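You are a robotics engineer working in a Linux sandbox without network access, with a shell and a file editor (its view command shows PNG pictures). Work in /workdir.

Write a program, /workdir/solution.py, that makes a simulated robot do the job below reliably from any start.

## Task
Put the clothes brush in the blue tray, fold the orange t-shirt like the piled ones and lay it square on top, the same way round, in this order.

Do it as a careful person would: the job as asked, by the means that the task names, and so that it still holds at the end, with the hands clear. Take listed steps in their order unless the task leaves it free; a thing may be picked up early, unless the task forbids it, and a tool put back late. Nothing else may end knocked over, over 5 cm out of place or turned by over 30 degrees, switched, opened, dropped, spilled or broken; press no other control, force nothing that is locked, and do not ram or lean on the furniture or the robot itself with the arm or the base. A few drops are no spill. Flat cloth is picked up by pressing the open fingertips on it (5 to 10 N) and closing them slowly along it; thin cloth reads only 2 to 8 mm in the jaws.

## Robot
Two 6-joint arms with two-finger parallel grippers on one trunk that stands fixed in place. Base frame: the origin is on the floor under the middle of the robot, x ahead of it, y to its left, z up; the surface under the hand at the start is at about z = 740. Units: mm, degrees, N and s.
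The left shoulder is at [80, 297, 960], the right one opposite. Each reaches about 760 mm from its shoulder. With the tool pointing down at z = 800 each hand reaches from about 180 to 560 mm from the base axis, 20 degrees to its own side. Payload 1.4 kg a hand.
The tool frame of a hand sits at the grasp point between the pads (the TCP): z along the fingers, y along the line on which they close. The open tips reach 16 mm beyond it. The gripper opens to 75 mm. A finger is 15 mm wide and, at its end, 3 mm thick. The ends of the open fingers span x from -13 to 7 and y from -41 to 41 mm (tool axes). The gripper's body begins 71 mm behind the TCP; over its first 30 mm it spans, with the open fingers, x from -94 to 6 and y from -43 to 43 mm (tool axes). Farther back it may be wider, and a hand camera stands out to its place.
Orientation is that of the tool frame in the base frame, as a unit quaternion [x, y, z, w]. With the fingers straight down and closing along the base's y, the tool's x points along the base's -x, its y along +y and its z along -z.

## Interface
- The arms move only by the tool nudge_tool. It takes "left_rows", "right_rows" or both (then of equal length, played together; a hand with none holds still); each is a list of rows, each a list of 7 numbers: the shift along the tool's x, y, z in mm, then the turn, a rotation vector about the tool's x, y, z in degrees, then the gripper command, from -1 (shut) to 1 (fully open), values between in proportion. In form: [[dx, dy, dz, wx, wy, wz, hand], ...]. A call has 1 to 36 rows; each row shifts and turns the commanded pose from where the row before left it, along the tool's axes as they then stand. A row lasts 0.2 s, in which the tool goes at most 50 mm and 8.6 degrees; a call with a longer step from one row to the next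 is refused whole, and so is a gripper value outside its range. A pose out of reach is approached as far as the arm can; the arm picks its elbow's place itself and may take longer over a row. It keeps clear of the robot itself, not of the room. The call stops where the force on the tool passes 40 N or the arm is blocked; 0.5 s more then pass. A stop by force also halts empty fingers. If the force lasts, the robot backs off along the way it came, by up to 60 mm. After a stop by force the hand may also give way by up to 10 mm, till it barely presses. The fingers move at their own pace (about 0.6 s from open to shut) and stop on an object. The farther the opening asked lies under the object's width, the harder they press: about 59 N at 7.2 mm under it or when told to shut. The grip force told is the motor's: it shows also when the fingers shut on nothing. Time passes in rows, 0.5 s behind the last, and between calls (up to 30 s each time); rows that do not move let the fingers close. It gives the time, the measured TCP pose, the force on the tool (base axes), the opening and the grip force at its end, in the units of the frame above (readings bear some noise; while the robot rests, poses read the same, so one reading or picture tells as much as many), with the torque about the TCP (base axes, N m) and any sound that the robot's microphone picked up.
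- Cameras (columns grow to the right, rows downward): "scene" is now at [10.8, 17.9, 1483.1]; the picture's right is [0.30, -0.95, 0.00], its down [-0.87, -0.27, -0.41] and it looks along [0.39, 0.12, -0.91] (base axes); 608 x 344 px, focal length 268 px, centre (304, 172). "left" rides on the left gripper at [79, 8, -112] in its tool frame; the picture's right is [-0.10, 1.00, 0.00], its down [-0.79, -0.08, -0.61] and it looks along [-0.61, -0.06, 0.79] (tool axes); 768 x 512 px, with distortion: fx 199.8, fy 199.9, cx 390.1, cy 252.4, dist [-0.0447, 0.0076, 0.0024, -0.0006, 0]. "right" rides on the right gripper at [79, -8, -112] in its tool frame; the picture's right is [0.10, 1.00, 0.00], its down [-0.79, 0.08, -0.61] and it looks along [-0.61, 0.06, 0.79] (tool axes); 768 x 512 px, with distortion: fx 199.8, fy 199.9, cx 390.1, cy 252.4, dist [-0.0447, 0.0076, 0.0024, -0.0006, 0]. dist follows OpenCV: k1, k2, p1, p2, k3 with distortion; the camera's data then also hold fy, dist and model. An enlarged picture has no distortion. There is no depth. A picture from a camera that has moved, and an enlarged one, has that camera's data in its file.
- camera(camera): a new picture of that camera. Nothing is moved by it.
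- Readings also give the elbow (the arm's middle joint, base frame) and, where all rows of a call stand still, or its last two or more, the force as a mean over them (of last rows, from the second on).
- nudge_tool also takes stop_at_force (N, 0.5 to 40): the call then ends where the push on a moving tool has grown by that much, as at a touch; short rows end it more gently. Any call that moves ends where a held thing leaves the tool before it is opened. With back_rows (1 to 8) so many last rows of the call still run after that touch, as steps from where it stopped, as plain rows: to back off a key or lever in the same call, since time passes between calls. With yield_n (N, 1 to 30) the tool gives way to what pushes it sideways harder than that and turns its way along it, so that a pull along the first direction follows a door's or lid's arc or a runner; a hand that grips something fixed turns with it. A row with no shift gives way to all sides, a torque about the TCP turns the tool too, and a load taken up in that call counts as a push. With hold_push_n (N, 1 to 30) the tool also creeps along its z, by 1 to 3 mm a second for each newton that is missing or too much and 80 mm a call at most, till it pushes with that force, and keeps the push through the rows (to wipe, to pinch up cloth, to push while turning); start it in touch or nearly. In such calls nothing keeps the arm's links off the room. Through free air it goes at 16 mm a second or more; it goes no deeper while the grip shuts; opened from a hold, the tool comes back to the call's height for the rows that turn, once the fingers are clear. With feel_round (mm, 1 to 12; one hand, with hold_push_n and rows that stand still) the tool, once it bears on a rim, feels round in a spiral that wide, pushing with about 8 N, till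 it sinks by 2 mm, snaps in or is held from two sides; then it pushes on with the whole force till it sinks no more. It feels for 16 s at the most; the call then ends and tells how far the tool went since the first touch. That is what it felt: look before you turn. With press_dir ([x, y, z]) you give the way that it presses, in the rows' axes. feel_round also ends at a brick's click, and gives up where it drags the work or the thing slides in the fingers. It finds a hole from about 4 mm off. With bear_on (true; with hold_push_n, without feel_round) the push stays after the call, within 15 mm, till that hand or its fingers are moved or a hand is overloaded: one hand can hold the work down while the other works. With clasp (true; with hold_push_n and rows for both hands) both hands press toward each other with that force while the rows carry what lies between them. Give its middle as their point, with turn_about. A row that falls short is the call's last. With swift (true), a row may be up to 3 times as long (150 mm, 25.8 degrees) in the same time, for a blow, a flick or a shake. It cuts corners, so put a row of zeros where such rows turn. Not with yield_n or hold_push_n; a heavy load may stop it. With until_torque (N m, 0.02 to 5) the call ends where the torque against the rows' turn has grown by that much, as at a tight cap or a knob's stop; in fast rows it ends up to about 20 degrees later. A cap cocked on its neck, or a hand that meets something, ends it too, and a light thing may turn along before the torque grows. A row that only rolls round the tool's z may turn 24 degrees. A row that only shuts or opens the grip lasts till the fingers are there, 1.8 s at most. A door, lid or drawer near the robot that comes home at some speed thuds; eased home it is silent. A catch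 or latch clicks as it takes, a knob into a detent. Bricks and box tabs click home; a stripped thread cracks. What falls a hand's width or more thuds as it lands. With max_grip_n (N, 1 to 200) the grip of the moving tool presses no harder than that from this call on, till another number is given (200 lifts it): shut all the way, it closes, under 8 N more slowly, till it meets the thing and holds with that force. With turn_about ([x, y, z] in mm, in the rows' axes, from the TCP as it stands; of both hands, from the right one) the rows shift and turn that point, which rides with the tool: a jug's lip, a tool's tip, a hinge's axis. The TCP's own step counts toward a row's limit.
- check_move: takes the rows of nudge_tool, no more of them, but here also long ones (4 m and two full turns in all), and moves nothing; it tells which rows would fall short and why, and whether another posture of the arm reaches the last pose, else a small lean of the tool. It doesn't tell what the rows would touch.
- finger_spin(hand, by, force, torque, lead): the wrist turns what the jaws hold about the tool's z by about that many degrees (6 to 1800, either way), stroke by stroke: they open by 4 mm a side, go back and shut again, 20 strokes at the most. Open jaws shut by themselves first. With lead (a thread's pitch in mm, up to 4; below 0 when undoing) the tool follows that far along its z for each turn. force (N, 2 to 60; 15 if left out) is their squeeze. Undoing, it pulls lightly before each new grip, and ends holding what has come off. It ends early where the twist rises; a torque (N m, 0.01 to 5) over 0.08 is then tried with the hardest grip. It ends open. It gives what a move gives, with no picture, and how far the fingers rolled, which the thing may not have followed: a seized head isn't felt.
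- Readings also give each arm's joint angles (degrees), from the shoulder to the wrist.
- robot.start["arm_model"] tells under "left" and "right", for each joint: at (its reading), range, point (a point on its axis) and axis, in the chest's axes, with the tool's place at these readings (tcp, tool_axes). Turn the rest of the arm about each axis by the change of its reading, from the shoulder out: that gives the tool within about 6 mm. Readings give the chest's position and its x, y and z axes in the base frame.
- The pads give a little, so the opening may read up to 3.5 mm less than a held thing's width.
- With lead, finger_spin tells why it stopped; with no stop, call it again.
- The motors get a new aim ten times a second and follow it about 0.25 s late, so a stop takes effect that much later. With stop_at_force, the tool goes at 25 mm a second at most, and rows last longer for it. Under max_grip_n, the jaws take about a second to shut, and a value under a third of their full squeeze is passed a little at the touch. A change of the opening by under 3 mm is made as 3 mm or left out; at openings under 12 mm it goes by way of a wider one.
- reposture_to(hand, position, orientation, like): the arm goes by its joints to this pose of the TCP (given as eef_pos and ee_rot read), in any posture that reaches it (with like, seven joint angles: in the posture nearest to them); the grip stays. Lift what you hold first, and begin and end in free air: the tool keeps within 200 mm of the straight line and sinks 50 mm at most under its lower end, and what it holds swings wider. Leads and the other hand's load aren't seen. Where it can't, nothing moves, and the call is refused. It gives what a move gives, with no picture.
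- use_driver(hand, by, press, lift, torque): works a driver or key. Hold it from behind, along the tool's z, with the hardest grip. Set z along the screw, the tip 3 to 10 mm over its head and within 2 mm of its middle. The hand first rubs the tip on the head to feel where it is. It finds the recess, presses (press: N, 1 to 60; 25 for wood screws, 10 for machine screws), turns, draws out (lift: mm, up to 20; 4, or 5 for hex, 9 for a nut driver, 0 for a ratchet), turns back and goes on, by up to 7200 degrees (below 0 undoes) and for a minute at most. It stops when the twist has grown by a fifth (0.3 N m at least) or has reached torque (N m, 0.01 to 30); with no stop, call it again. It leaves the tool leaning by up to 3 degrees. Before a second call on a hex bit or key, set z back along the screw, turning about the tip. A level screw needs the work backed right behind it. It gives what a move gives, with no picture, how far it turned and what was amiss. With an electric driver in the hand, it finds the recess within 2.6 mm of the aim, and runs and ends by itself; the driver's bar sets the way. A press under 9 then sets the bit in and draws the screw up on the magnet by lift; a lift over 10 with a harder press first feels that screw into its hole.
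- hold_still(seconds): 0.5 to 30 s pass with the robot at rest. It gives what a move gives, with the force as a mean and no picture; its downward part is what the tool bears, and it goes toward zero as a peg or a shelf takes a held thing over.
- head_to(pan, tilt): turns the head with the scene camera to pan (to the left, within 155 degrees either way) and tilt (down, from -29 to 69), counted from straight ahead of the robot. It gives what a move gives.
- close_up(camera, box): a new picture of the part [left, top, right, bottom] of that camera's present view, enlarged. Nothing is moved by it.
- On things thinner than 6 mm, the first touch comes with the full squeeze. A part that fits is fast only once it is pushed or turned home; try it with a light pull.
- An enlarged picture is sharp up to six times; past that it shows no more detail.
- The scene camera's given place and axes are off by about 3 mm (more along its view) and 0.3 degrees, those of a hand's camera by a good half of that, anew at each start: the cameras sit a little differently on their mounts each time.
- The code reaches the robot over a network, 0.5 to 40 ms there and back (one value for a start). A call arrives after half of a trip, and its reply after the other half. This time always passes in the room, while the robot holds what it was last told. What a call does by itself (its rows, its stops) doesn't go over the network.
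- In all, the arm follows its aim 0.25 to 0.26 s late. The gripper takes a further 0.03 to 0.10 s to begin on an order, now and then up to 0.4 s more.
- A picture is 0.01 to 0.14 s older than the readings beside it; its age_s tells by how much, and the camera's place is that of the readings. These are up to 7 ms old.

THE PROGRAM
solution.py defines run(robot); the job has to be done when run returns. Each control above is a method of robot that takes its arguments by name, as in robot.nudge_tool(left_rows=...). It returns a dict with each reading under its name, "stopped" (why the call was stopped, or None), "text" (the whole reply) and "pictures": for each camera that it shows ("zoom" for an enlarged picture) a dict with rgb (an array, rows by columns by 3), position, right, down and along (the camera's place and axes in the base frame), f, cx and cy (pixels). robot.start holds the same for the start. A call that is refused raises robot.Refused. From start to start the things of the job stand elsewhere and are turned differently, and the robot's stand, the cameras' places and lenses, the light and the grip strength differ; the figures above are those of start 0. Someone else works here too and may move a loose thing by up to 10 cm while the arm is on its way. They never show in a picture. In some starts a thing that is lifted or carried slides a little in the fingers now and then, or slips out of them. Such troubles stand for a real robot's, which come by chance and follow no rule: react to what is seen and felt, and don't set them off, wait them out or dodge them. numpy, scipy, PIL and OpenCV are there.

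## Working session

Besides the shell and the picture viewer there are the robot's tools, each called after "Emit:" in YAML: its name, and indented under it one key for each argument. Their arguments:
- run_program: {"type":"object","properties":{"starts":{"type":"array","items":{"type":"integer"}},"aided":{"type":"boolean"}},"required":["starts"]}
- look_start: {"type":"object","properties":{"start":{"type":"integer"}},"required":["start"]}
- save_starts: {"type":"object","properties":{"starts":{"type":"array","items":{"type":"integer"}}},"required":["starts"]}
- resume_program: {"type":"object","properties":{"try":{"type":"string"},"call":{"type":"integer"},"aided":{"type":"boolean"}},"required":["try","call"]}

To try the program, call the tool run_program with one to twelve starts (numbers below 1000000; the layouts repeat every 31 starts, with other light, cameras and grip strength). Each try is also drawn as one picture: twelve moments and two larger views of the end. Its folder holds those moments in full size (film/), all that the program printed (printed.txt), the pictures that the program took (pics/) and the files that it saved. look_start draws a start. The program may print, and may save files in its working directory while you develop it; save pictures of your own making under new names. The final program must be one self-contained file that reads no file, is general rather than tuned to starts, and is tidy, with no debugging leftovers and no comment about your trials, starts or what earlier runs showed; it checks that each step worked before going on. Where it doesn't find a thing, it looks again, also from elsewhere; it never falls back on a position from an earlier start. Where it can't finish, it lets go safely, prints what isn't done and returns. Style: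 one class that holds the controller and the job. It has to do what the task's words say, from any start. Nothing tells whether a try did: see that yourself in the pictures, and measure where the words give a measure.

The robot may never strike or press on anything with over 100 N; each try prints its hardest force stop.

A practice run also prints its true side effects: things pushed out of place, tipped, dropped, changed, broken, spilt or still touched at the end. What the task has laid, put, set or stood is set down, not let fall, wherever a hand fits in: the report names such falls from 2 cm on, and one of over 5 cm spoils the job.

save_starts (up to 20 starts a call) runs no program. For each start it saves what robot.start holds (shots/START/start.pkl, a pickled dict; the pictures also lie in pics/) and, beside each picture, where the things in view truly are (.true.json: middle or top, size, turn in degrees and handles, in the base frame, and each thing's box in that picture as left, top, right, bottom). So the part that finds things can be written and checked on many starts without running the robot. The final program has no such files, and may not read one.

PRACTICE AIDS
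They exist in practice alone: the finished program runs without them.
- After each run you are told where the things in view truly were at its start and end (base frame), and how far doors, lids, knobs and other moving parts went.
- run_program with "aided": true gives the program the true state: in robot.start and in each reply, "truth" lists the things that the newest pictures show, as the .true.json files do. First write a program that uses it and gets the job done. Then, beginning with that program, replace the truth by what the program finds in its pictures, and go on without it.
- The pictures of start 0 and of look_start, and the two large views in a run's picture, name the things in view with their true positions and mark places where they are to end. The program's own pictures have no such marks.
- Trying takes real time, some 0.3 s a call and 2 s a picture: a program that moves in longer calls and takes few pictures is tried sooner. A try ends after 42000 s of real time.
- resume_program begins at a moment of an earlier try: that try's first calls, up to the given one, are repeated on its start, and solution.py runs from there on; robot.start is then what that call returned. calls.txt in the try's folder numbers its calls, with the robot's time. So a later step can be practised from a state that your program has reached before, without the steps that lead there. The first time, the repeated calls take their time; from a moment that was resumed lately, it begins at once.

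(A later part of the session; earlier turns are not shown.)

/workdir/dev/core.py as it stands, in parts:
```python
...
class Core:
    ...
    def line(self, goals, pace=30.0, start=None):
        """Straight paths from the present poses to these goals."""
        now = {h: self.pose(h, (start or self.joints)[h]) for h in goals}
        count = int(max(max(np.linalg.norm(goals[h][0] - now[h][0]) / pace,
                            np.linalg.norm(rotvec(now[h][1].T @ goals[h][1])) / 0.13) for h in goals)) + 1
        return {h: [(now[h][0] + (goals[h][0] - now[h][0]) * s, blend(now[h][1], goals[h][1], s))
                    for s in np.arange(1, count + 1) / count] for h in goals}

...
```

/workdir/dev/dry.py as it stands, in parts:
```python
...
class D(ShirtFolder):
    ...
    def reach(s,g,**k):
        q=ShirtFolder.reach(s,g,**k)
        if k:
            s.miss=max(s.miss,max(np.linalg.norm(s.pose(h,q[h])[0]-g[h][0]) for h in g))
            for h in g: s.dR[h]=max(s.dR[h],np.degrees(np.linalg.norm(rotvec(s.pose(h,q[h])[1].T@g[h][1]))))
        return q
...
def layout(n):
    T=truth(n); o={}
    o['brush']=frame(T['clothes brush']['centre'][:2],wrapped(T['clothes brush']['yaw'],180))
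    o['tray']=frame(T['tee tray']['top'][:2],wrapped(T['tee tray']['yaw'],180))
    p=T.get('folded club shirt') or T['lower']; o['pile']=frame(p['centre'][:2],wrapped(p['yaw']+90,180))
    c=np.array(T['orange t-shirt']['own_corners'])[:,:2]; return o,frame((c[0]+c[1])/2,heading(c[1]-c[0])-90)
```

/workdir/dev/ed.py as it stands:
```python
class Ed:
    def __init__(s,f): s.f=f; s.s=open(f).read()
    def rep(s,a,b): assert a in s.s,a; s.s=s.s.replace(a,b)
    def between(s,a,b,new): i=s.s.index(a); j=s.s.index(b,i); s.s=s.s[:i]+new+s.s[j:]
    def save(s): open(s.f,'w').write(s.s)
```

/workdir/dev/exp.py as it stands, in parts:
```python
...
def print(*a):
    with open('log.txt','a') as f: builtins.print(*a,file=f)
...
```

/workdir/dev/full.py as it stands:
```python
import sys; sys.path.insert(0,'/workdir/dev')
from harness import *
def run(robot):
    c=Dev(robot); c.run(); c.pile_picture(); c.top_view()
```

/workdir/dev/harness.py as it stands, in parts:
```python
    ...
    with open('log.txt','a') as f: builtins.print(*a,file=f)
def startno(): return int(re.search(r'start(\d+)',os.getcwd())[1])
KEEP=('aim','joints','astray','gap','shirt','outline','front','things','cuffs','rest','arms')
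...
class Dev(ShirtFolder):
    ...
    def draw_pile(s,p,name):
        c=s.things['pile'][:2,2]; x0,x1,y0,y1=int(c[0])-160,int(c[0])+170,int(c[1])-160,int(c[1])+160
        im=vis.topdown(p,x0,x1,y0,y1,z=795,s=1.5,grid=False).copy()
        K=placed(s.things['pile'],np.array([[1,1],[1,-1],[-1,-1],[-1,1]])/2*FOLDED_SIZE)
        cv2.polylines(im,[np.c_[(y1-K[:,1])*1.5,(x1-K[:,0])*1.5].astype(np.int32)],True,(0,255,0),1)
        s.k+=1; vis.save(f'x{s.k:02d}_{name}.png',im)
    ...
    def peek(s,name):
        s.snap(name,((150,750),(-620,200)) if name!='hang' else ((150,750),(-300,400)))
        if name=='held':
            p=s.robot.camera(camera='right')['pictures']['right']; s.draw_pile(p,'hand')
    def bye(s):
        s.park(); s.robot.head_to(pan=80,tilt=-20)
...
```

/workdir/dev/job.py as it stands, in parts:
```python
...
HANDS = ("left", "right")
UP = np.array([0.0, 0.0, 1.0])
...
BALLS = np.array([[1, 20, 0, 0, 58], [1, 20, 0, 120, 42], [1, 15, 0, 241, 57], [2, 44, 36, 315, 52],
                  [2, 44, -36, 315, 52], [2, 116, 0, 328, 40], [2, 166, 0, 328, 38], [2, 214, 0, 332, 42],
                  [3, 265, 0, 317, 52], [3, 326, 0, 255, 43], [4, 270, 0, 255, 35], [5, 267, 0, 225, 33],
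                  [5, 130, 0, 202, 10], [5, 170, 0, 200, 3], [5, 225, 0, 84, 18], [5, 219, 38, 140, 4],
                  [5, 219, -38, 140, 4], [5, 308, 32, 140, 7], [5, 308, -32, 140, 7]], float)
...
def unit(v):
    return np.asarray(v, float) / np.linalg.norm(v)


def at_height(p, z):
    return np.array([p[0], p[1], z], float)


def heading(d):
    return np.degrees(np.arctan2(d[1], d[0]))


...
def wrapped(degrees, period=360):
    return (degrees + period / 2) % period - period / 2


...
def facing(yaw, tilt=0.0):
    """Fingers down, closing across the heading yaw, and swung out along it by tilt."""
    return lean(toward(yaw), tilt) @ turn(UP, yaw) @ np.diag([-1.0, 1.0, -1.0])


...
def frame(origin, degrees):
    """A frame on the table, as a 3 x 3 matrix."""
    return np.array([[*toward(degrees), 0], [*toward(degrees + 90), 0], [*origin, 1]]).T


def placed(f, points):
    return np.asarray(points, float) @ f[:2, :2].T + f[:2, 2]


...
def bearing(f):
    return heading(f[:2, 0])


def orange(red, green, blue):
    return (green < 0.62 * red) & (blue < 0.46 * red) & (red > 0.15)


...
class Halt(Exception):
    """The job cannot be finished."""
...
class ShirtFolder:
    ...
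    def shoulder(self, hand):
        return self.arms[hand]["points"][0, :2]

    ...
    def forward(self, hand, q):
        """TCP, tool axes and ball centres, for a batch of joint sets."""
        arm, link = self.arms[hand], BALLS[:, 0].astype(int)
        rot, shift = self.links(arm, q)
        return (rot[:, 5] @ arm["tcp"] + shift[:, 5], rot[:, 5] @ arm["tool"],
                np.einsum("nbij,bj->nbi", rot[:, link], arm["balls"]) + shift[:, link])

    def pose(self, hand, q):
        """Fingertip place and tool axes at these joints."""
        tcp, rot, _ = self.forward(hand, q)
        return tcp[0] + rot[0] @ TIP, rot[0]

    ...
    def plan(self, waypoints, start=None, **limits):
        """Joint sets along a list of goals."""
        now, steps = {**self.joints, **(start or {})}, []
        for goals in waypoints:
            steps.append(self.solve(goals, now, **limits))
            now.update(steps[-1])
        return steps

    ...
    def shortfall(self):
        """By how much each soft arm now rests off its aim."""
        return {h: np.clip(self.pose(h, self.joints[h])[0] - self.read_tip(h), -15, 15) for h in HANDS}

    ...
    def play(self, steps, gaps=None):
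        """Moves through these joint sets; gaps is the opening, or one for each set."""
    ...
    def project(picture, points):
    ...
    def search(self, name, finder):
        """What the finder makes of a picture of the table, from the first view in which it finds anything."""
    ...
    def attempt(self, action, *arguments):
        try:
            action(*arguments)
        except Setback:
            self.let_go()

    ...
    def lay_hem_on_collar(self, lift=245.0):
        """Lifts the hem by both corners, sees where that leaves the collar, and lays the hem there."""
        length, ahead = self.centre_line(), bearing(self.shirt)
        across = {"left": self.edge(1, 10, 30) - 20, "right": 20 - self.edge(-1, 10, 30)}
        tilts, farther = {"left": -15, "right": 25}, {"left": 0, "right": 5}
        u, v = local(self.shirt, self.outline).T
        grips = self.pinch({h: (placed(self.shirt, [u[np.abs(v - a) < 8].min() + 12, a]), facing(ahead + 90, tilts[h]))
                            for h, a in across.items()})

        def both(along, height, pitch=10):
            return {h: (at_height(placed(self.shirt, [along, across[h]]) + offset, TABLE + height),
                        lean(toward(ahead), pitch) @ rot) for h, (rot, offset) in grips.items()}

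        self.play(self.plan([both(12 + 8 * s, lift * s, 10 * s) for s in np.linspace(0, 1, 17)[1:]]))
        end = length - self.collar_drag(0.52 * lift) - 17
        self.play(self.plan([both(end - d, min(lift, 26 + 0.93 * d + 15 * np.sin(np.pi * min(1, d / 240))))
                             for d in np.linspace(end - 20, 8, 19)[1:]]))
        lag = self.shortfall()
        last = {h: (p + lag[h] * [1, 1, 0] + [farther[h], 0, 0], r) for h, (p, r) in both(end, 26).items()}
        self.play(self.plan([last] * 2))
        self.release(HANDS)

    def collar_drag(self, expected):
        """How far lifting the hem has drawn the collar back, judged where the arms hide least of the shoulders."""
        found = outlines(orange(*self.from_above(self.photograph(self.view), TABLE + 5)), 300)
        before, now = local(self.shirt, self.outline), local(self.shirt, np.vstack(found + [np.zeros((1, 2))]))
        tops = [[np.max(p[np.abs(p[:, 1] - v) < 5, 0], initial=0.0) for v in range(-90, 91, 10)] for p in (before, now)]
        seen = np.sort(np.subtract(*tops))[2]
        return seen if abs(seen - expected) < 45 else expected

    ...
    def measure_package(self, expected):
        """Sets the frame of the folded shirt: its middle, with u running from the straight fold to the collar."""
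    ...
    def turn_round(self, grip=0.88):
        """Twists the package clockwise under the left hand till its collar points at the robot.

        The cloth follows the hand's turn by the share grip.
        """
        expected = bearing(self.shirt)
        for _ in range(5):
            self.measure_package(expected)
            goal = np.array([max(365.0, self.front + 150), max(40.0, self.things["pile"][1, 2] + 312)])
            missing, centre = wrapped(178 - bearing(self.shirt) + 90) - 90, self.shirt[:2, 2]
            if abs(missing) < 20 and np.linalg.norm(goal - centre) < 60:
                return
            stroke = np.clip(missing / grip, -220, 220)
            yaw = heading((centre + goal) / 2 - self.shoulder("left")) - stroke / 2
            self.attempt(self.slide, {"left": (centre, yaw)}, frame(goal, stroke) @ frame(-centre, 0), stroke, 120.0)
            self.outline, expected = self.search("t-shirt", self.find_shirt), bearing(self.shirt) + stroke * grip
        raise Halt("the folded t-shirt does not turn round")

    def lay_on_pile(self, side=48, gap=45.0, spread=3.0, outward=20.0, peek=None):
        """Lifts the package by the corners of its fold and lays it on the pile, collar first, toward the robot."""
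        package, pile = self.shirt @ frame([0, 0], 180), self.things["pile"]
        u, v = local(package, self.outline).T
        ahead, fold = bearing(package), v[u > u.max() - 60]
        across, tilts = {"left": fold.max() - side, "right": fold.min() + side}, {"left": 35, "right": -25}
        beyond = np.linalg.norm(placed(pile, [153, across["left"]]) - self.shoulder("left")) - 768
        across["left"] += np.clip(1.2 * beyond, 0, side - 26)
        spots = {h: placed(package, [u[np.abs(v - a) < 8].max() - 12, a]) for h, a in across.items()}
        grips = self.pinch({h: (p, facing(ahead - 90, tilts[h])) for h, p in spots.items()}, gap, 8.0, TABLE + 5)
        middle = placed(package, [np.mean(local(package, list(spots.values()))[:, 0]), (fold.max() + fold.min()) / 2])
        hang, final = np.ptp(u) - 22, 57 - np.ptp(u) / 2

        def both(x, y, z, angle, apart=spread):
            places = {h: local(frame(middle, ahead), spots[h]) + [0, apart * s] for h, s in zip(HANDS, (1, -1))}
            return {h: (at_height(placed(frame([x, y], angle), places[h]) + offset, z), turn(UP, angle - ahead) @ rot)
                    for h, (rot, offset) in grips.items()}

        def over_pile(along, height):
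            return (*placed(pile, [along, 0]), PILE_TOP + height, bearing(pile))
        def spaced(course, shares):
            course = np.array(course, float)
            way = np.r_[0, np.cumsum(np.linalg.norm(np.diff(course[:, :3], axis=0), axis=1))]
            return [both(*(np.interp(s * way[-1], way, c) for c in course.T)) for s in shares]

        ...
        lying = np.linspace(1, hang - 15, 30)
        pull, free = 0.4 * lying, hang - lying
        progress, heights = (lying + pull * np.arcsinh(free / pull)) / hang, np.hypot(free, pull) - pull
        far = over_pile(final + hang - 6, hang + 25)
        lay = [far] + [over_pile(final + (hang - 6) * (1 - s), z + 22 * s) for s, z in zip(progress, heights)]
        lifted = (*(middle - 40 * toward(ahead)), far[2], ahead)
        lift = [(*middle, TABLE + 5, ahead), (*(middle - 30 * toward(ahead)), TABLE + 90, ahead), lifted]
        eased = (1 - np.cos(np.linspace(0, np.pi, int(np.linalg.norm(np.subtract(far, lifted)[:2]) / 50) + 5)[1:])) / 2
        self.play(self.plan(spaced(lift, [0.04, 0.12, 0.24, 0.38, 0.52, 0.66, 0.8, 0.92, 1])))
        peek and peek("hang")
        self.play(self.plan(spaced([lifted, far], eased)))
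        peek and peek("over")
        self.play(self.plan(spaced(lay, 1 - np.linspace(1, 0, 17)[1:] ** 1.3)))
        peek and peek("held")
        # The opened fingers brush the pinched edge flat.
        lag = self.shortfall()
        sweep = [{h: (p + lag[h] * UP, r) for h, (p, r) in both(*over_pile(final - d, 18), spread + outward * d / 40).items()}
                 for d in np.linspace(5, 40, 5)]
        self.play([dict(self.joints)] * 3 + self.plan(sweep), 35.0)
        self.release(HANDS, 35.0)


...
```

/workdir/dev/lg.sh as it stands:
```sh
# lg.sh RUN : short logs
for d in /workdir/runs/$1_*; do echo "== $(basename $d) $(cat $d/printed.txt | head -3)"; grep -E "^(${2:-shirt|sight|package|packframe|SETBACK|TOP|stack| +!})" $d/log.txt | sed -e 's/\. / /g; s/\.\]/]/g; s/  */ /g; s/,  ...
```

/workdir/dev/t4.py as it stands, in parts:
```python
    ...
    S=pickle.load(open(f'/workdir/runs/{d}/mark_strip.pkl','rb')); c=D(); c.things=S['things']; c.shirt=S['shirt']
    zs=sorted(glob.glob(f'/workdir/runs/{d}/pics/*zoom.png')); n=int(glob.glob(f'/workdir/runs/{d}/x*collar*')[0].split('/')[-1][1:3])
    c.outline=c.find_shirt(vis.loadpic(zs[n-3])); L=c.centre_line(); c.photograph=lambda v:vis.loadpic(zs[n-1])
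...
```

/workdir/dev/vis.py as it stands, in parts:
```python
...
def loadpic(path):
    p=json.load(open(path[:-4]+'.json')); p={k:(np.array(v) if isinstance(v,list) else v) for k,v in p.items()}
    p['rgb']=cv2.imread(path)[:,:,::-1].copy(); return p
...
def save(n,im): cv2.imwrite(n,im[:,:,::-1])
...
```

View /workdir/dev/t.png

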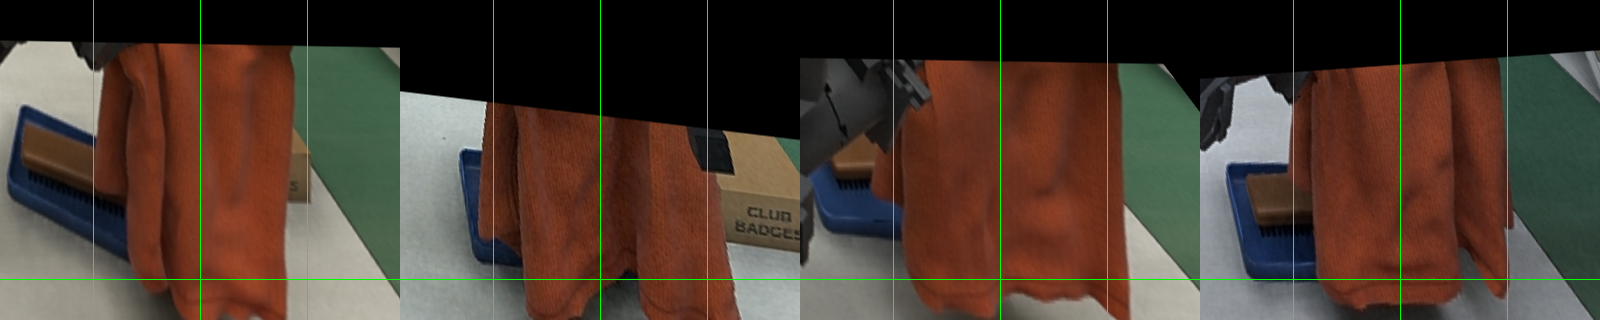

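```bash
cd /workdir/dev; cat > t10.py <<'E'
from dry import *
cam=np.array([12,0,1483.])
for n in (28,27,5,14,0,10,4,3,17,21,2,16):
    c=D(); c.things,F=layout(n); p=c.things['pile']; a=bearing(p); o=f'{n:2d} {p[:2,2]}'
    for t in (35,50,60,68):
        g={'left':(at_height(placed(p,[-67,58]),803),facing(a-90,t)),'right':(at_height(placed(p,[-67,-58]),803),facing(a-90,-25))}
        q=ShirtFolder.reach(c,g); r=c.pose('left',q['left'])[1]
        B=np.vstack([c.forward(h,q[h])[2][0] for h in HANDS]); rad=np.r_[BALLS[:,4],BALLS[:,4]]
        worst=[]
        for u,v in ((85,120),(110,120),(110,60),(110,0),(85,-120)):
            P=at_height(placed(p,[u,v]),792); d=unit(cam-P); w=B-P; worst.append((np.linalg.norm(w-np.outer(w@d,d),axis=1)-rad).min())
        o+=f' | t{np.degrees(np.arccos(-r[2,2])):.0f} y{wrapped(heading(r[:,1]),180)-a:.0f} {np.round(worst[:4]).astype(int)}'
    print(o)
E
python t10.py
```

```text
28 [ 368. -219.] | t35 y0 [-31 -17 -10 -27] | t50 y-0 [-14  -5 -16  13] | t60 y-0 [-21  -7  15  48] | t67 y-0 [ 1 12 40 62]
27 [ 310. -253.] | t35 y0 [-22  -9  -1 -20] | t50 y-0 [-12  -1  -8  18] | t60 y-0 [-14   0  21  53] | t67 y-0 [ 7 18 46 67]
 5 [ 421. -230.] | t35 y0 [-36 -27 -24 -40] | t50 y0 [-13 -10 -30   6] | t60 y-0 [-36 -22   5  42] | t67 y-0 [-11  -2  31  53]
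14 [ 415. -218.] | t35 y0 [-51 -38 -20 -19] | t50 y0 [-25 -32 -12  29] | t60 y-0 [-20 -19  21  47] | t67 y-0 [ 2  6 40 58]
 0 [ 323. -282.] | t35 y0 [-21  -9  -7  -8] | t50 y0 [ 4 14 -5  7] | t60 y-0 [-10   5  13  40] | t67 y1 [ 6 20 39 65]
10 [ 362. -289.] | t35 y0 [-28 -18 -20 -29] | t50 y0 [ -7  -1 -24   2] | t60 y-0 [-28 -13   4  38] | t67 y-0 [-9  2 30 56]
 4 [ 412. -257.] | t35 y0 [-35 -27 -26 -39] | t50 y0 [-13 -12 -31   7] | t60 y-0 [-37 -25   4  42] | t67 y-0 [-12  -4  30  52]
 3 [ 322. -346.] | t35 y0 [-11   2  -3   1] | t50 y0 [ 2 16 11  4] | t60 y0 [ 6 21 13 27] | t67 y0 [ 6 22 29 51]
17 [ 316. -367.] | t37 y0 [-10   3  -6   1] | t50 y0 [-1 13  4 -3] | t60 y0 [ 1 15  6 23] | t67 y0 [ 0 15 24 48]
21 [ 370. -341.] | t36 y0 [-26 -17 -27 -34] | t50 y0 [-11  -2 -35  -3] | t60 y0 [-36 -22  -5  32] | t67 y0 [-19  -9  21  49]
 2 [ 304. -424.] | t48 y2 [ 6 21 23  7] | t50 y0 [-2 13 12 -4] | t60 y0 [ 9 22  6 15] | t67 y0 [ 2 18 18 38]
16 [ 366. -425.] | t54 y4 [11 25 11  2] | t55 y4 [ 8 22  6 -1] | t60 y0 [  0  11 -10   5] | t67 y3 [-1 14 12 32]
```

```bash
cd /workdir/dev; cat > t9.py <<'E'
from job import *
import vis,glob
R=[('035_start568',(362,-289),1),('036_start563',(421,-230),7),('037_start574',(366,-425),1),('038_start579',(370,-341),-4)]
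rows=[[],[],[]]
for run,c,a in R:
    fs=sorted(glob.glob(f'/workdir/runs/{run}/pics/*zoom.png')); P=frame(c,a)
    for i,f in enumerate((fs[1],fs[-2],fs[-1])):
        p=vis.loadpic(f); V,U=np.meshgrid(np.arange(160,-160,-1.),np.arange(170,-160,-1.))
        pts=np.concatenate([placed(P,np.stack([U,V],-1)),U[...,None]*0+792],-1)
        px=vis.project(p,pts).astype(np.float32)-.5; im=cv2.remap(p['rgb'],px[...,0],px[...,1],cv2.INTER_LINEAR)
        r,g,b=(im/np.percentile(im.reshape(-1,3),90,axis=0)).transpose(2,0,1); m=orange(r,g,b)
        print(run,i,'right',[int(V[170-u][m[170-u]].min(initial=0)) for u in (40,60,80,100)],'far',[int(U[:,160-v][m[:,160-v]].max(initial=0)) for v in (-40,-55,-70,-85,-100)],'left',[int(V[170-u][m[170-u]].max(initial=0)) for u in (80,100)])
        cv2.rectangle(im,(160-107,170-122),(160+107,170+122),(0,255,0)); rows[i].append(im)
vis.save('t.png',np.vstack([np.hstack(r) for r in rows[1:]]))
E
python t9.py
```

```text
035_start568 0 right [-93, -92, -89, -41] far [102, 94, 93, 83, 0] left [102, 92]
035_start568 1 right [-96, -95, -95, -94] far [0, 47, 137, 138, 0] left [0, 55]
035_start568 2 right [-98, -97, -98, -98] far [140, 134, 135, 136, 0] left [116, 117]
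036_start563 0 right [-94, -93, -85, -39] far [99, 92, 90, 80, 0] left [100, 83]
036_start563 1 right [-90, -108, -110, -103] far [98, 109, 114, 115, 99] left [34, 0]
036_start563 2 right [-107, -109, -110, -104] far [114, 116, 126, 122, 100] left [130, 128]
037_start574 0 right [-86, -86, -80, -32] far [93, 92, 88, 75, 0] left [107, 78]
037_start574 1 right [-115, -117, -116, -111] far [120, 126, 122, 117, 111] left [108, 105]
037_start574 2 right [-121, -121, -119, -112] far [118, 120, 130, 118, 109] left [107, 105]
038_start579 0 right [-86, -85, -77, -32] far [92, 90, 87, 74, 0] left [102, 0]
038_start579 1 right [-107, -108, -107, -104] far [71, 82, 93, 105, 110] left [0, 0]
038_start579 2 right [-110, -112, -110, -106] far [125, 129, 120, 116, 110] left [106, 108]
```

View /workdir/dev/t.png

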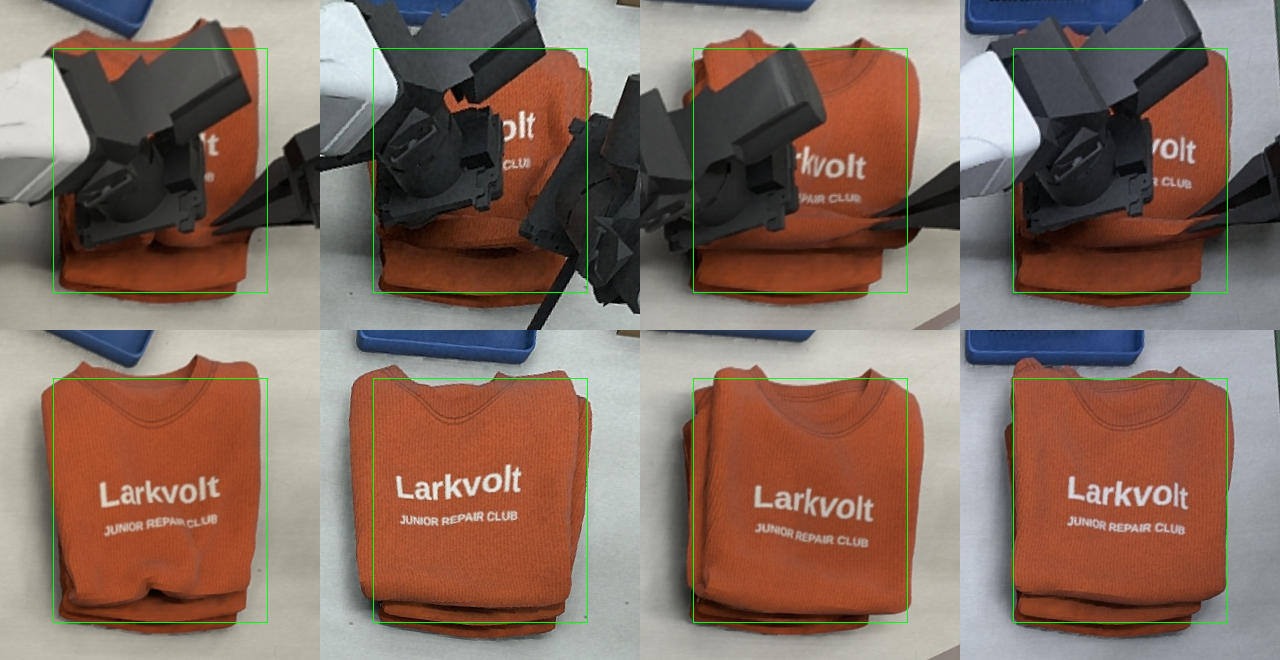

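```bash
cd /workdir/dev; python - <<'E'
from ed import Ed
e=Ed('job.py')
e.rep('end = length - self.collar_drag(0.52 * lift) - 17','end = length - self.collar_drag(0.52 * lift) - 28')
e.between('        for _ in range(5):\n            self.measure_package','        raise Halt("the folded t-shirt does not turn round")','''        for _ in range(6):
            self.measure_package(expected)
            goal = np.array([max(365.0, self.front + 150), max(40.0, self.things["pile"][1, 2] + 312)])
            missing, centre = wrapped(178 - bearing(self.shirt) + 90) - 90, self.shirt[:2, 2]
            stretch = np.linalg.norm(placed(self.shirt, [-112, 55]) - self.shoulder("right"))
            stroke, detour = np.clip(missing / grip, -220, 220), 120.0
            if abs(missing) < 20:
                if np.linalg.norm(goal - centre) < 60 and stretch < 546:
                    return
                goal, stroke, detour = goal - [22, 0], 0.0, 1.0
            yaw = heading((centre + goal) / 2 - self.shoulder("left")) - stroke / 2
            self.attempt(self.slide, {"left": (centre, yaw)}, frame(goal, stroke) @ frame(-centre, 0), stroke, detour)
            self.outline, expected = self.search("t-shirt", self.find_shirt), bearing(self.shirt) + stroke * grip
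''')
e.rep('np.ptp(u) - 22, 57 - np.ptp(u) / 2','np.ptp(u) - 22, 45 - np.ptp(u) / 2')
e.rep('placed(pile, [153, across["left"]])','placed(pile, [145, across["left"]])')
e.between('        self.play(self.plan(spaced(lift, [0.04','        peek and peek("held")','''        self.play(self.plan(spaced(lift, [0.04, 0.12, 0.24, 0.38, 0.52, 0.66, 0.8, 0.92, 1])
                            + spaced([lifted, far], eased)))
        lag = self.shortfall()
        level = dict(zip(HANDS, np.array([0.5, -0.5]) * (lag["left"][2] - lag["right"][2])))
        shares = 1 - np.linspace(1, 0, 17) ** 1.3
        self.play(self.plan([{h: (p + level[h] * (1 - s ** 2) * UP, r) for h, (p, r) in goals.items()}
                             for s, goals in zip(shares, spaced(lay, shares))]))
''')
e.save()
e=Ed('harness.py')
e.rep("    def bye(s):","    def lay_on_pile(s,**k): ShirtFolder.lay_on_pile(s,**{'peek':s.peek,**k})\n    def bye(s):")
e.rep("""        if name=='held':
            p=s.robot.camera(camera='right')['pictures']['right']; s.draw_pile(p,'hand')
""","")
e.save()
E
cat > fin.py <<'E'
# fin.py RUN... : the last enlarged picture of each try, mapped in the true frame of the pile
from dry import *
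import vis,glob,sys,re,os
ims=[]; k=-1
for a in sys.argv[1:]:
  if a[0]=='-': k=int(a); continue
  for d in sorted(glob.glob(f'/workdir/runs/{a}*')):
    n=int(re.search(r'start(\d+)',d)[1]); P=layout(n)[0]['pile']
    p=vis.loadpic(sorted(glob.glob(f'{d}/pics/*zoom.png'))[k]); V,U=np.meshgrid(np.arange(150,-150,-1.),np.arange(165,-160,-1.))
    px=vis.project(p,np.concatenate([placed(P,np.stack([U,V],-1)),U[...,None]*0+792],-1)).astype(np.float32)-.5
    im=cv2.remap(p['rgb'],px[...,0],px[...,1],cv2.INTER_LINEAR); w=np.percentile(im.reshape(-1,3),93,axis=0); im=np.clip(im*(215/w),0,255).astype(np.uint8)
    cv2.rectangle(im,(150-107,165-122),(150+107,165+122),(0,255,0))
    for sv in(-1,1):
        for su in(-1,1):
            c=(150+sv*132,165+su*147); cv2.line(im,c,(c[0]-sv*30,c[1]),(0,0,255)); cv2.line(im,c,(c[0],c[1]-su*30),(0,0,255))
    cv2.putText(im,f'{os.path.basename(d).replace("_start",":")} L{n%31}',(90,12),0,0.42,(0,0,0),1); ims.append(im)
cols=min(len(ims),6); ims+=[ims[0]*0]*(-len(ims)%cols)
vis.save('/workdir/dev/t.png',np.vstack([np.hstack(ims[i:i+cols]) for i in range(0,len(ims),cols)]))
E
cp full.py ../solution.py; python t1.py 2 5 19 | cut -c1-120
```

```text
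2 [194.  77.] [ 304. -424.]
   slid to [253.  69.]
   carry170 lay_on_pile: rows 25 room 62 miss 0 dR 54/29 jump 12
   carry170 lay_on_pile: rows 17 room 3 miss 0 dR 54/29 jump 7
   carry170 lay_on_pile: rows 9 room -2 miss 2 dR 30/24 jump 9
   carry185 lay_on_pile: rows 27 room 60 miss 0 dR 54/25 jump 13
   carry185 lay_on_pile: rows 17 room 3 miss 0 dR 54/25 jump 7
   carry185 lay_on_pile: rows 9 room -2 miss 2 dR 30/28 jump 10
5 [294. 227.] [ 421. -230.]
   slid to [256.  62.]
   carry170 lay_on_pile: rows 21 room 33 miss 0 dR 30/27 jump 10
   carry170 lay_on_pile: rows 17 room 33 miss 0 dR 30/27 jump 12
   carry185 lay_on_pile: rows 20 room 44 miss 0 dR 30/23 jump 12
   carry185 lay_on_pile: rows 17 room 44 miss 0 dR 30/23 jump 12
19 [194. 227.] [ 306. -269.]
   slid to [248.  63.]
   carry170 lay_on_pile: rows 9 room -2 miss 2 dR 35/10 jump 15
   carry185 lay_on_pile: rows 9 room -2 miss 2 dR 35/12 jump 15
```

Emit:
run_program:
  starts: [591,594,603,607,608,610]

```text
start 591: the program ran to its end; ended at 258 s after 112 calls; force stops 0; side effects: none; picture: runs/039_start591/film.png
truly, at the start (base frame, mm): clothes brush middle [413.0, -230.0, 757.0], turned -29.0 degrees; tee tray top [602.0, -343.0, 744.0], turned -57.0 degrees; orange t-shirt middle [454.0, 90.0, 742.0], its own corners (two of the hem, then the upper outer ends) [[204.0, -105.0, 742.0], [185.0, 259.0, 743.0], [567.0, 371.0, 743.0], [595.0, -177.0, 743.0]], the middle of its top edge [678.0, 102.0, 742.0], 100% lying open; folded club shirt middle [304.0, -424.0, 771.0], turned -90.0 degrees; folded club shirt middle [301.0, -433.0, 750.0], turned -92.0 degrees; blue tray middle [602.0, -343.0, 751.0], turned -57.0 degrees
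truly, at the end (base frame, mm): clothes brush middle [598.0, -342.0, 761.0], turned -57.0 degrees; tee tray top [602.0, -343.0, 744.0], turned -57.0 degrees; orange t-shirt middle [294.0, -419.0, 794.0], its own corners (two of the hem, then the upper outer ends) [[398.0, -390.0, 793.0], [411.0, -458.0, 786.0], [333.0, -383.0, 794.0], [345.0, -452.0, 796.0]], the middle of its top edge [412.0, -412.0, 783.0], 28% lying open; folded club shirt middle [304.0, -424.0, 771.0], turned -90.0 degrees; folded club shirt middle [301.0, -433.0, 750.0], turned -92.0 degrees; paper tape roll middle [224.0, 410.0, 752.0], turned -90.0 degrees; remote middle [249.0, -770.0, 749.0], turned -10.0 degrees; preamp middle [389.0, -780.0, 751.0], turned -98.0 degrees; badge carton middle [614.0, -570.0, 770.0], turned -90.0 degrees; mailer left inner wall middle [306.0, -891.0, 741.0], turned to 0.0 degrees (shut 90.0, open 0.0); blue tray middle [602.0, -343.0, 751.0], turned -57.0 degrees; mailer left wall top middle [306.0, -925.0, 741.0], turned to 0.0 degrees (shut 90.0, open 0.0)
truly, parts that move: mailer left inner wall turns from 90 (shut) to 0 (open) degrees: 0 at the start, 0 to 0 on the way, 0 at the end; room door lever turns from 0 (shut) to 40 (open) degrees: -0 at the start, -0 to -0 on the way, -0 at the end; mailer left wall top turns from 90 (shut) to 0 (open) degrees: 0 at the start, 0 to 0 on the way, 0 at the end

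start 594: the program ran to its end; ended at 229 s after 98 calls; force stops 0; side effects: none; picture: runs/039_start594/film.png
truly, at the start (base frame, mm): clothes brush middle [395.0, -33.0, 757.0], turned 177.0 degrees; tee tray top [640.0, -183.0, 744.0], turned -87.0 degrees; orange t-shirt middle [554.0, 240.0, 742.0], its own corners (two of the hem, then the upper outer ends) [[304.0, 45.0, 742.0], [285.0, 409.0, 743.0], [667.0, 521.0, 743.0], [695.0, -27.0, 743.0]], the middle of its top edge [778.0, 252.0, 742.0], 100% lying open; folded club shirt middle [421.0, -230.0, 771.0], turned -83.0 degrees; folded club shirt middle [424.0, -234.0, 750.0], turned -86.0 degrees; blue tray middle [640.0, -183.0, 751.0], turned -87.0 degrees; paper tape roll middle [324.0, 560.0, 752.0], turned -90.0 degrees
truly, at the end (base frame, mm): clothes brush middle [649.0, -167.0, 761.0], turned 88.0 degrees; tee tray top [640.0, -183.0, 744.0], turned -87.0 degrees; orange t-shirt middle [401.0, 91.0, 752.0], its own corners (two of the hem, then the upper outer ends) [[286.0, 112.0, 749.0], [294.0, 53.0, 744.0], [385.0, 120.0, 753.0], [387.0, 67.0, 751.0]], the middle of its top edge [282.0, 84.0, 742.0], 27% lying open; paper tape roll middle [324.0, 560.0, 752.0], turned -90.0 degrees; remote middle [349.0, -620.0, 749.0], turned -10.0 degrees; preamp middle [489.0, -630.0, 751.0], turned -98.0 degrees; mailer left inner wall middle [406.0, -741.0, 741.0], turned to 0.0 degrees (shut 90.0, open 0.0); mailer left wall top middle [406.0, -775.0, 741.0], turned to 0.0 degrees (shut 90.0, open 0.0); mailer left front ear middle [317.0, -819.0, 741.0], turned to -0.0 degrees (shut 90.0, open 0.0); mailer left outer wall middle [406.0, -810.0, 741.0], turned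 to -0.0 degrees (shut 90.0, open 0.0); mailer left back ear middle [495.0, -819.0, 741.0], turned to 0.0 degrees (shut 90.0, open 0.0); folded club shirt middle [421.0, -230.0, 771.0], turned -83.0 degrees; folded club shirt middle [424.0, -234.0, 750.0], turned -86.0 degrees; mailer front wall middle [316.0, -940.0, 741.0], turned to 0.0 degrees (shut 90.0, open 0.0); mailer left lid wing middle [586.0, -830.0, 741.0], turned to 0.0 degrees (shut 90.0, open 0.0)
truly, parts that move: mailer left inner wall turns from 90 (shut) to 0 (open) degrees: 0 at the start, 0 to 0 on the way, 0 at the end; mailer left wall top turns from 90 (shut) to 0 (open) degrees: 0 at the start, 0 to 0 on the way, 0 at the end; mailer left outer wall turns from 90 (shut) to 0 (open) degrees: -0 at the start, -0 to -0 on the way, -0 at the end; mailer left back ear turns from 90 (shut) to 0 (open) degrees: 0 at the start, 0 to 0 on the way, 0 at the end; mailer left lid wing turns from 90 (shut) to 0 (open) degrees: 0 at the start, 0 to 0 on the way, 0 at the end; mailer front wall turns from 90 (shut) to 0 (open) degrees: 0 at the start, 0 to 0 on the way, 0 at the end; mailer left front ear turns from 90 (shut) to 0 (open) degrees: -0 at the start, -0 to -0 on the way, -0 at the end
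Not done: lay the t-shirt on the pile (the folded t-shirt does not turn round).

start 603: the program ran to its end; ended at 280 s after 116 calls; force stops 0; side effects: none; picture: runs/039_start603/film.png
truly, at the start (base frame, mm): clothes brush middle [355.0, 24.0, 757.0], turned 30.0 degrees; tee tray top [627.0, -171.0, 744.0], turned -95.0 degrees; orange t-shirt middle [539.0, 275.0, 742.0], its own corners (two of the hem, then the upper outer ends) [[290.0, 78.0, 742.0], [269.0, 443.0, 743.0], [650.0, 557.0, 743.0], [681.0, 9.0, 743.0]], the middle of its top edge [763.0, 288.0, 742.0], 100% lying open; folded club shirt middle [415.0, -218.0, 771.0], turned -90.0 degrees; folded club shirt middle [413.0, -227.0, 750.0], turned -92.0 degrees; blue tray middle [627.0, -171.0, 751.0], turned -95.0 degrees
truly, at the end (base frame, mm): clothes brush middle [633.0, -167.0, 761.0], turned -97.0 degrees; tee tray top [627.0, -171.0, 744.0], turned -95.0 degrees; orange t-shirt middle [383.0, 100.0, 752.0], its own corners (two of the hem, then the upper outer ends) [[275.0, 115.0, 746.0], [256.0, 66.0, 742.0], [363.0, 141.0, 745.0], [351.0, 64.0, 749.0]], the middle of its top edge [268.0, 76.0, 742.0], 27% lying open; paper tape roll middle [324.0, 610.0, 752.0], turned -90.0 degrees; remote middle [349.0, -570.0, 749.0], turned -10.0 degrees; preamp middle [489.0, -580.0, 751.0], turned -98.0 degrees; mailer left inner wall middle [406.0, -691.0, 741.0], turned to 0.0 degrees (shut 90.0, open 0.0); mailer left wall top middle [406.0, -725.0, 741.0], turned to 0.0 degrees (shut 90.0, open 0.0); mailer left front ear middle [317.0, -769.0, 741.0], turned to -0.0 degrees (shut 90.0, open 0.0); mailer left outer wall middle [406.0, -760.0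, 741.0], turned to -0.0 degrees (shut 90.0, open 0.0); mailer left back ear middle [495.0, -769.0, 741.0], turned to 0.0 degrees (shut 90.0, open 0.0); folded club shirt middle [415.0, -218.0, 771.0], turned -90.0 degrees; folded club shirt middle [413.0, -227.0, 750.0], turned -92.0 degrees; mailer front wall middle [316.0, -890.0, 741.0], turned to 0.0 degrees (shut 90.0, open 0.0); mailer middle [406.0, -890.0, 741.0], turned -90.0 degrees; mailer left lid wing middle [586.0, -780.0, 741.0], turned to 0.0 degrees (shut 90.0, open 0.0)
truly, parts that move: mailer left inner wall turns from 90 (shut) to 0 (open) degrees: 0 at the start, 0 to 0 on the way, 0 at the end; mailer left wall top turns from 90 (shut) to 0 (open) degrees: 0 at the start, 0 to 0 on the way, 0 at the end; mailer left outer wall turns from 90 (shut) to 0 (open) degrees: -0 at the start, -0 to -0 on the way, -0 at the end; mailer left back ear turns from 90 (shut) to 0 (open) degrees: 0 at the start, 0 to 0 on the way, 0 at the end; mailer left lid wing turns from 90 (shut) to 0 (open) degrees: 0 at the start, 0 to 0 on the way, 0 at the end; mailer back wall turns from 90 (shut) to 0 (open) degrees: -0 at the start, -0 to -0 on the way, -0 at the end; mailer left front ear turns from 90 (shut) to 0 (open) degrees: -0 at the start, -0 to -0 on the way, -0 at the end; mailer front wall turns from 90 (shut) to 0 (open) degrees: 0 at the start, 0 to 0 on the way, 0 at the end
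Not done: lay the t-shirt on the pile (the folded t-shirt does not turn round).

start 607: the program ran to its end; ended at 237 s after 98 calls; force stops 0; side effects: none; picture: runs/039_start607/film.png
truly, at the start (base frame, mm): clothes brush middle [426.0, -173.0, 757.0], turned -28.0 degrees; tee tray top [612.0, -322.0, 744.0], turned -96.0 degrees; orange t-shirt middle [500.0, 72.0, 742.0], its own corners (two of the hem, then the upper outer ends) [[252.0, -126.0, 742.0], [229.0, 238.0, 743.0], [609.0, 354.0, 743.0], [644.0, -193.0, 743.0]], the middle of its top edge [724.0, 86.0, 742.0], 100% lying open; folded club shirt middle [356.0, -413.0, 771.0], turned -88.0 degrees; folded club shirt middle [355.0, -420.0, 750.0], turned -90.0 degrees; blue tray middle [612.0, -322.0, 751.0], turned -96.0 degrees; paper tape roll middle [274.0, 410.0, 752.0], turned -90.0 degrees
truly, at the end (base frame, mm): clothes brush middle [621.0, -307.0, 761.0], turned -98.0 degrees; tee tray top [612.0, -321.0, 744.0], turned -96.0 degrees; orange t-shirt middle [358.0, -413.0, 794.0], its own corners (two of the hem, then the upper outer ends) [[459.0, -338.0, 789.0], [469.0, -491.0, 788.0], [408.0, -378.0, 797.0], [421.0, -434.0, 786.0]], the middle of its top edge [480.0, -419.0, 778.0], 29% lying open; folded club shirt middle [356.0, -413.0, 771.0], turned -88.0 degrees; folded club shirt middle [355.0, -420.0, 750.0], turned -90.0 degrees; paper tape roll middle [274.0, 410.0, 752.0], turned -90.0 degrees; remote middle [299.0, -770.0, 749.0], turned -10.0 degrees; preamp middle [439.0, -780.0, 751.0], turned -98.0 degrees; mailer left inner wall middle [356.0, -891.0, 741.0], turned to 0.0 degrees (shut 90.0, open 0.0); badge carton middle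 [664.0, -570.0, 770.0], turned -90.0 degrees; mailer left wall top middle [356.0, -925.0, 741.0], turned to 0.0 degrees (shut 90.0, open 0.0); blue tray middle [612.0, -321.0, 751.0], turned -96.0 degrees
truly, parts that move: mailer left inner wall turns from 90 (shut) to 0 (open) degrees: 0 at the start, 0 to 0 on the way, 0 at the end; mailer left wall top turns from 90 (shut) to 0 (open) degrees: 0 at the start, 0 to 0 on the way, 0 at the end

start 608: the program ran to its end; ended at 294 s after 128 calls; force stops 0; side effects: none; picture: runs/039_start608/film.png
truly, at the start (base frame, mm): clothes brush middle [316.0, -86.0, 757.0], turned -172.0 degrees; tee tray top [542.0, -168.0, 744.0], turned -74.0 degrees; orange t-shirt middle [454.0, 240.0, 742.0], its own corners (two of the hem, then the upper outer ends) [[204.0, 45.0, 742.0], [185.0, 409.0, 743.0], [567.0, 521.0, 743.0], [595.0, -27.0, 743.0]], the middle of its top edge [678.0, 252.0, 742.0], 100% lying open; folded club shirt middle [306.0, -269.0, 771.0], turned -87.0 degrees; folded club shirt middle [305.0, -276.0, 750.0], turned -90.0 degrees; blue tray middle [542.0, -168.0, 751.0], turned -74.0 degrees; paper tape roll middle [224.0, 560.0, 752.0], turned -90.0 degrees
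truly, at the end (base frame, mm): clothes brush middle [545.0, -165.0, 761.0], turned 102.0 degrees; tee tray top [542.0, -168.0, 744.0], turned -74.0 degrees; orange t-shirt middle [295.0, -272.0, 793.0], its own corners (two of the hem, then the upper outer ends) [[403.0, -218.0, 785.0], [321.0, -405.0, 754.0], [362.0, -286.0, 791.0], [378.0, -287.0, 785.0]], the middle of its top edge [433.0, -268.0, 774.0], 33% lying open; remote middle [249.0, -620.0, 749.0], turned -10.0 degrees; paper tape roll middle [224.0, 560.0, 752.0], turned -90.0 degrees; preamp middle [389.0, -630.0, 751.0], turned -98.0 degrees; mailer left inner wall middle [306.0, -741.0, 741.0], turned to 0.0 degrees (shut 90.0, open 0.0); mailer left wall top middle [306.0, -775.0, 741.0], turned to 0.0 degrees (shut 90.0, open 0.0); mailer left outer wall middle [306.0, -810.0, 741.0], turned to -0.0 degrees (shut 90.0, open 0.0); mailer left front ear middle [217.0, -819.0, 741.0], turned to -0.0 degrees (shut 90.0, open 0.0); mailer left back ear middle [395.0, -819.0, 741.0], turned to 0.0 degrees (shut 90.0, open 0.0); folded club shirt middle [306.0, -269.0, 771.0], turned -88.0 degrees; folded club shirt middle [305.0, -276.0, 750.0], turned -90.0 degrees; mailer left lid wing middle [486.0, -830.0, 741.0], turned to 0.0 degrees (shut 90.0, open 0.0); badge carton middle [614.0, -420.0, 770.0], turned -90.0 degrees; mailer middle [306.0, -940.0, 741.0], turned -90.0 degrees
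truly, parts that move: mailer left inner wall turns from 90 (shut) to 0 (open) degrees: 0 at the start, 0 to 0 on the way, 0 at the end; mailer left wall top turns from 90 (shut) to 0 (open) degrees: 0 at the start, 0 to 0 on the way, 0 at the end; mailer left outer wall turns from 90 (shut) to 0 (open) degrees: -0 at the start, -0 to -0 on the way, -0 at the end; mailer left back ear turns from 90 (shut) to 0 (open) degrees: 0 at the start, 0 to 0 on the way, 0 at the end; mailer left lid wing turns from 90 (shut) to 0 (open) degrees: 0 at the start, 0 to 0 on the way, 0 at the end; mailer back wall turns from 90 (shut) to 0 (open) degrees: -0 at the start, -0 to -0 on the way, -0 at the end; mailer left front ear turns from 90 (shut) to 0 (open) degrees: -0 at the start, -0 to -0 on the way, -0 at the end

start 610: the program ran to its end; ended at 260 s after 106 calls; force stops 0; side effects: none; picture: runs/039_start610/film.png
truly, at the start (base frame, mm): clothes brush middle [333.0, -129.0, 757.0], turned -9.0 degrees; tee tray top [589.0, -308.0, 744.0], turned -95.0 degrees; orange t-shirt middle [504.0, 190.0, 742.0], its own corners (two of the hem, then the upper outer ends) [[254.0, -5.0, 742.0], [235.0, 359.0, 743.0], [617.0, 471.0, 743.0], [645.0, -77.0, 743.0]], the middle of its top edge [728.0, 202.0, 742.0], 100% lying open; folded club shirt middle [370.0, -341.0, 771.0], turned -94.0 degrees; folded club shirt middle [367.0, -352.0, 750.0], turned -97.0 degrees; blue tray middle [589.0, -308.0, 751.0], turned -95.0 degrees; paper tape roll middle [274.0, 510.0, 752.0], turned -90.0 degrees
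truly, at the end (base frame, mm): clothes brush middle [594.0, -308.0, 761.0], turned -93.0 degrees; tee tray top [589.0, -308.0, 744.0], turned -95.0 degrees; orange t-shirt middle [363.0, -343.0, 794.0], its own corners (two of the hem, then the upper outer ends) [[488.0, -298.0, 790.0], [463.0, -398.0, 795.0], [385.0, -310.0, 792.0], [396.0, -364.0, 790.0]], the middle of its top edge [483.0, -371.0, 784.0], 28% lying open; paper tape roll middle [274.0, 510.0, 752.0], turned -90.0 degrees; remote middle [299.0, -670.0, 749.0], turned -10.0 degrees; preamp middle [439.0, -680.0, 751.0], turned -98.0 degrees; folded club shirt middle [370.0, -341.0, 771.0], turned -94.0 degrees; folded club shirt middle [367.0, -352.0, 750.0], turned -97.0 degrees; mailer left inner wall middle [356.0, -791.0, 741.0], turned to 0.0 degrees (shut 90.0, open 0.0); mailer left wall top middle [356.0, -825.0, 741.0], turned to 0.0 degrees (shut 90.0, open 0.0); mailer left outer wall middle [356.0, -860.0, 741.0], turned to -0.0 degrees (shut 90.0, open 0.0); mailer left front ear middle [267.0, -869.0, 741.0], turned to -0.0 degrees (shut 90.0, open 0.0); mailer left back ear middle [445.0, -869.0, 741.0], turned to 0.0 degrees (shut 90.0, open 0.0); badge carton middle [664.0, -470.0, 770.0], turned -90.0 degrees; blue tray middle [589.0, -308.0, 751.0], turned -95.0 degrees
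truly, parts that move: mailer left inner wall turns from 90 (shut) to 0 (open) degrees: 0 at the start, 0 to 0 on the way, 0 at the end; mailer left back ear turns from 90 (shut) to 0 (open) degrees: 0 at the start, 0 to 0 on the way, 0 at the end; mailer left outer wall turns from 90 (shut) to 0 (open) degrees: -0 at the start, -0 to -0 on the way, -0 at the end; mailer left front ear turns from 90 (shut) to 0 (open) degrees: -0 at the start, -0 to -0 on the way, -0 at the end; mailer left lid wing turns from 90 (shut) to 0 (open) degrees: 0 at the start, 0 to 0 on the way, 0 at the end; mailer left wall top turns from 90 (shut) to 0 (open) degrees: 0 at the start, 0 to 0 on the way, 0 at the end
```

```bash
cd /workdir/dev; bash lg.sh 039 'packframe|SETBACK|TOP|collar' ; python fin.py 039_start591 039_start607 039_start608 039_start610; cp t.png u.png; python row.py 039 594,603,608 'fold_in_half,turn_round' 200 620 -100 260 0.6 8; python -c "
import cv2,numpy as np
a,b=cv2.imread('u.png'),cv2.imread('t.png'); w=max(a.shape[1],b.shape[1]); cv2.imwrite('t.png',np.vstack([np.pad(i,((0,0),(0,w-i.shape[1]),(0,0))) for i in (a,b)]))"
```

```text
== 039_start591 
collar drag expected 127 used 129
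packframe [471 81] -0.0 [239 208]
packframe [378 50] 179.5 [240 207]
SETBACK lay_on_pile stopped in row 5 (right hand): the held thing left the tool; the commanded pose is now the measured one
packframe [364 53] 180.0 [240 203]
TOP size [252 219] box [251 219] angle 0.1 cam [ -14 -4 1072]
== 039_start594 Not done: lay the t-shirt on the pile (the folded t-shirt does not turn round).
collar drag expected 127 used 121
packframe [524 73] 3.5 [246 228]
packframe [432 113] -179.5 [244 221]
packframe [398 93] -178.3 [245 222]
packframe [396 92] -177.9 [245 223]
packframe [396 92] -177.8 [245 223]
packframe [395 92] -177.8 [245 222]
TOP size [222 198] box [222 198] angle 2.0 cam [ -38 -16 1063]
== 039_start603 Not done: lay the t-shirt on the pile (the folded t-shirt does not turn round).
SETBACK flip the pinch missed the cloth
collar drag expected 127 used 118
packframe [513 86] -0.9 [246 212]
packframe [411 107] -175.1 [245 215]
packframe [383 96] -175.0 [245 215]
packframe [379 96] -174.2 [245 215]
packframe [378 96] -174.2 [245 215]
packframe [378 96] -173.9 [245 215]
TOP size [225 203] box [225 203] angle -1.1 cam [ -39 -15 1063]
== 039_start607 
collar drag expected 127 used 137
packframe [492 81] -2.3 [240 200]
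packframe [385 48] 171.5 [245 199]
TOP size [250 248] box [250 248] angle 1.3 cam [ -27 -0 1070]
== 039_start608 
SETBACK flip the pinch missed the cloth
collar drag expected 127 used 128
packframe [488 60] 5.9 [248 231]
packframe [373 116] 179.4 [256 224]
packframe [344 62] -179.3 [257 225]
TOP size [283 258] box [285 252] angle 3.9 cam [ -10 -10 1074]
== 039_start610 
collar drag expected 127 used 128
packframe [505 79] -0.7 [240 222]
packframe [387 57] 168.4 [251 220]
TOP size [263 237] box [252 225] angle -4.8 cam [ -25 -4 1069]
```

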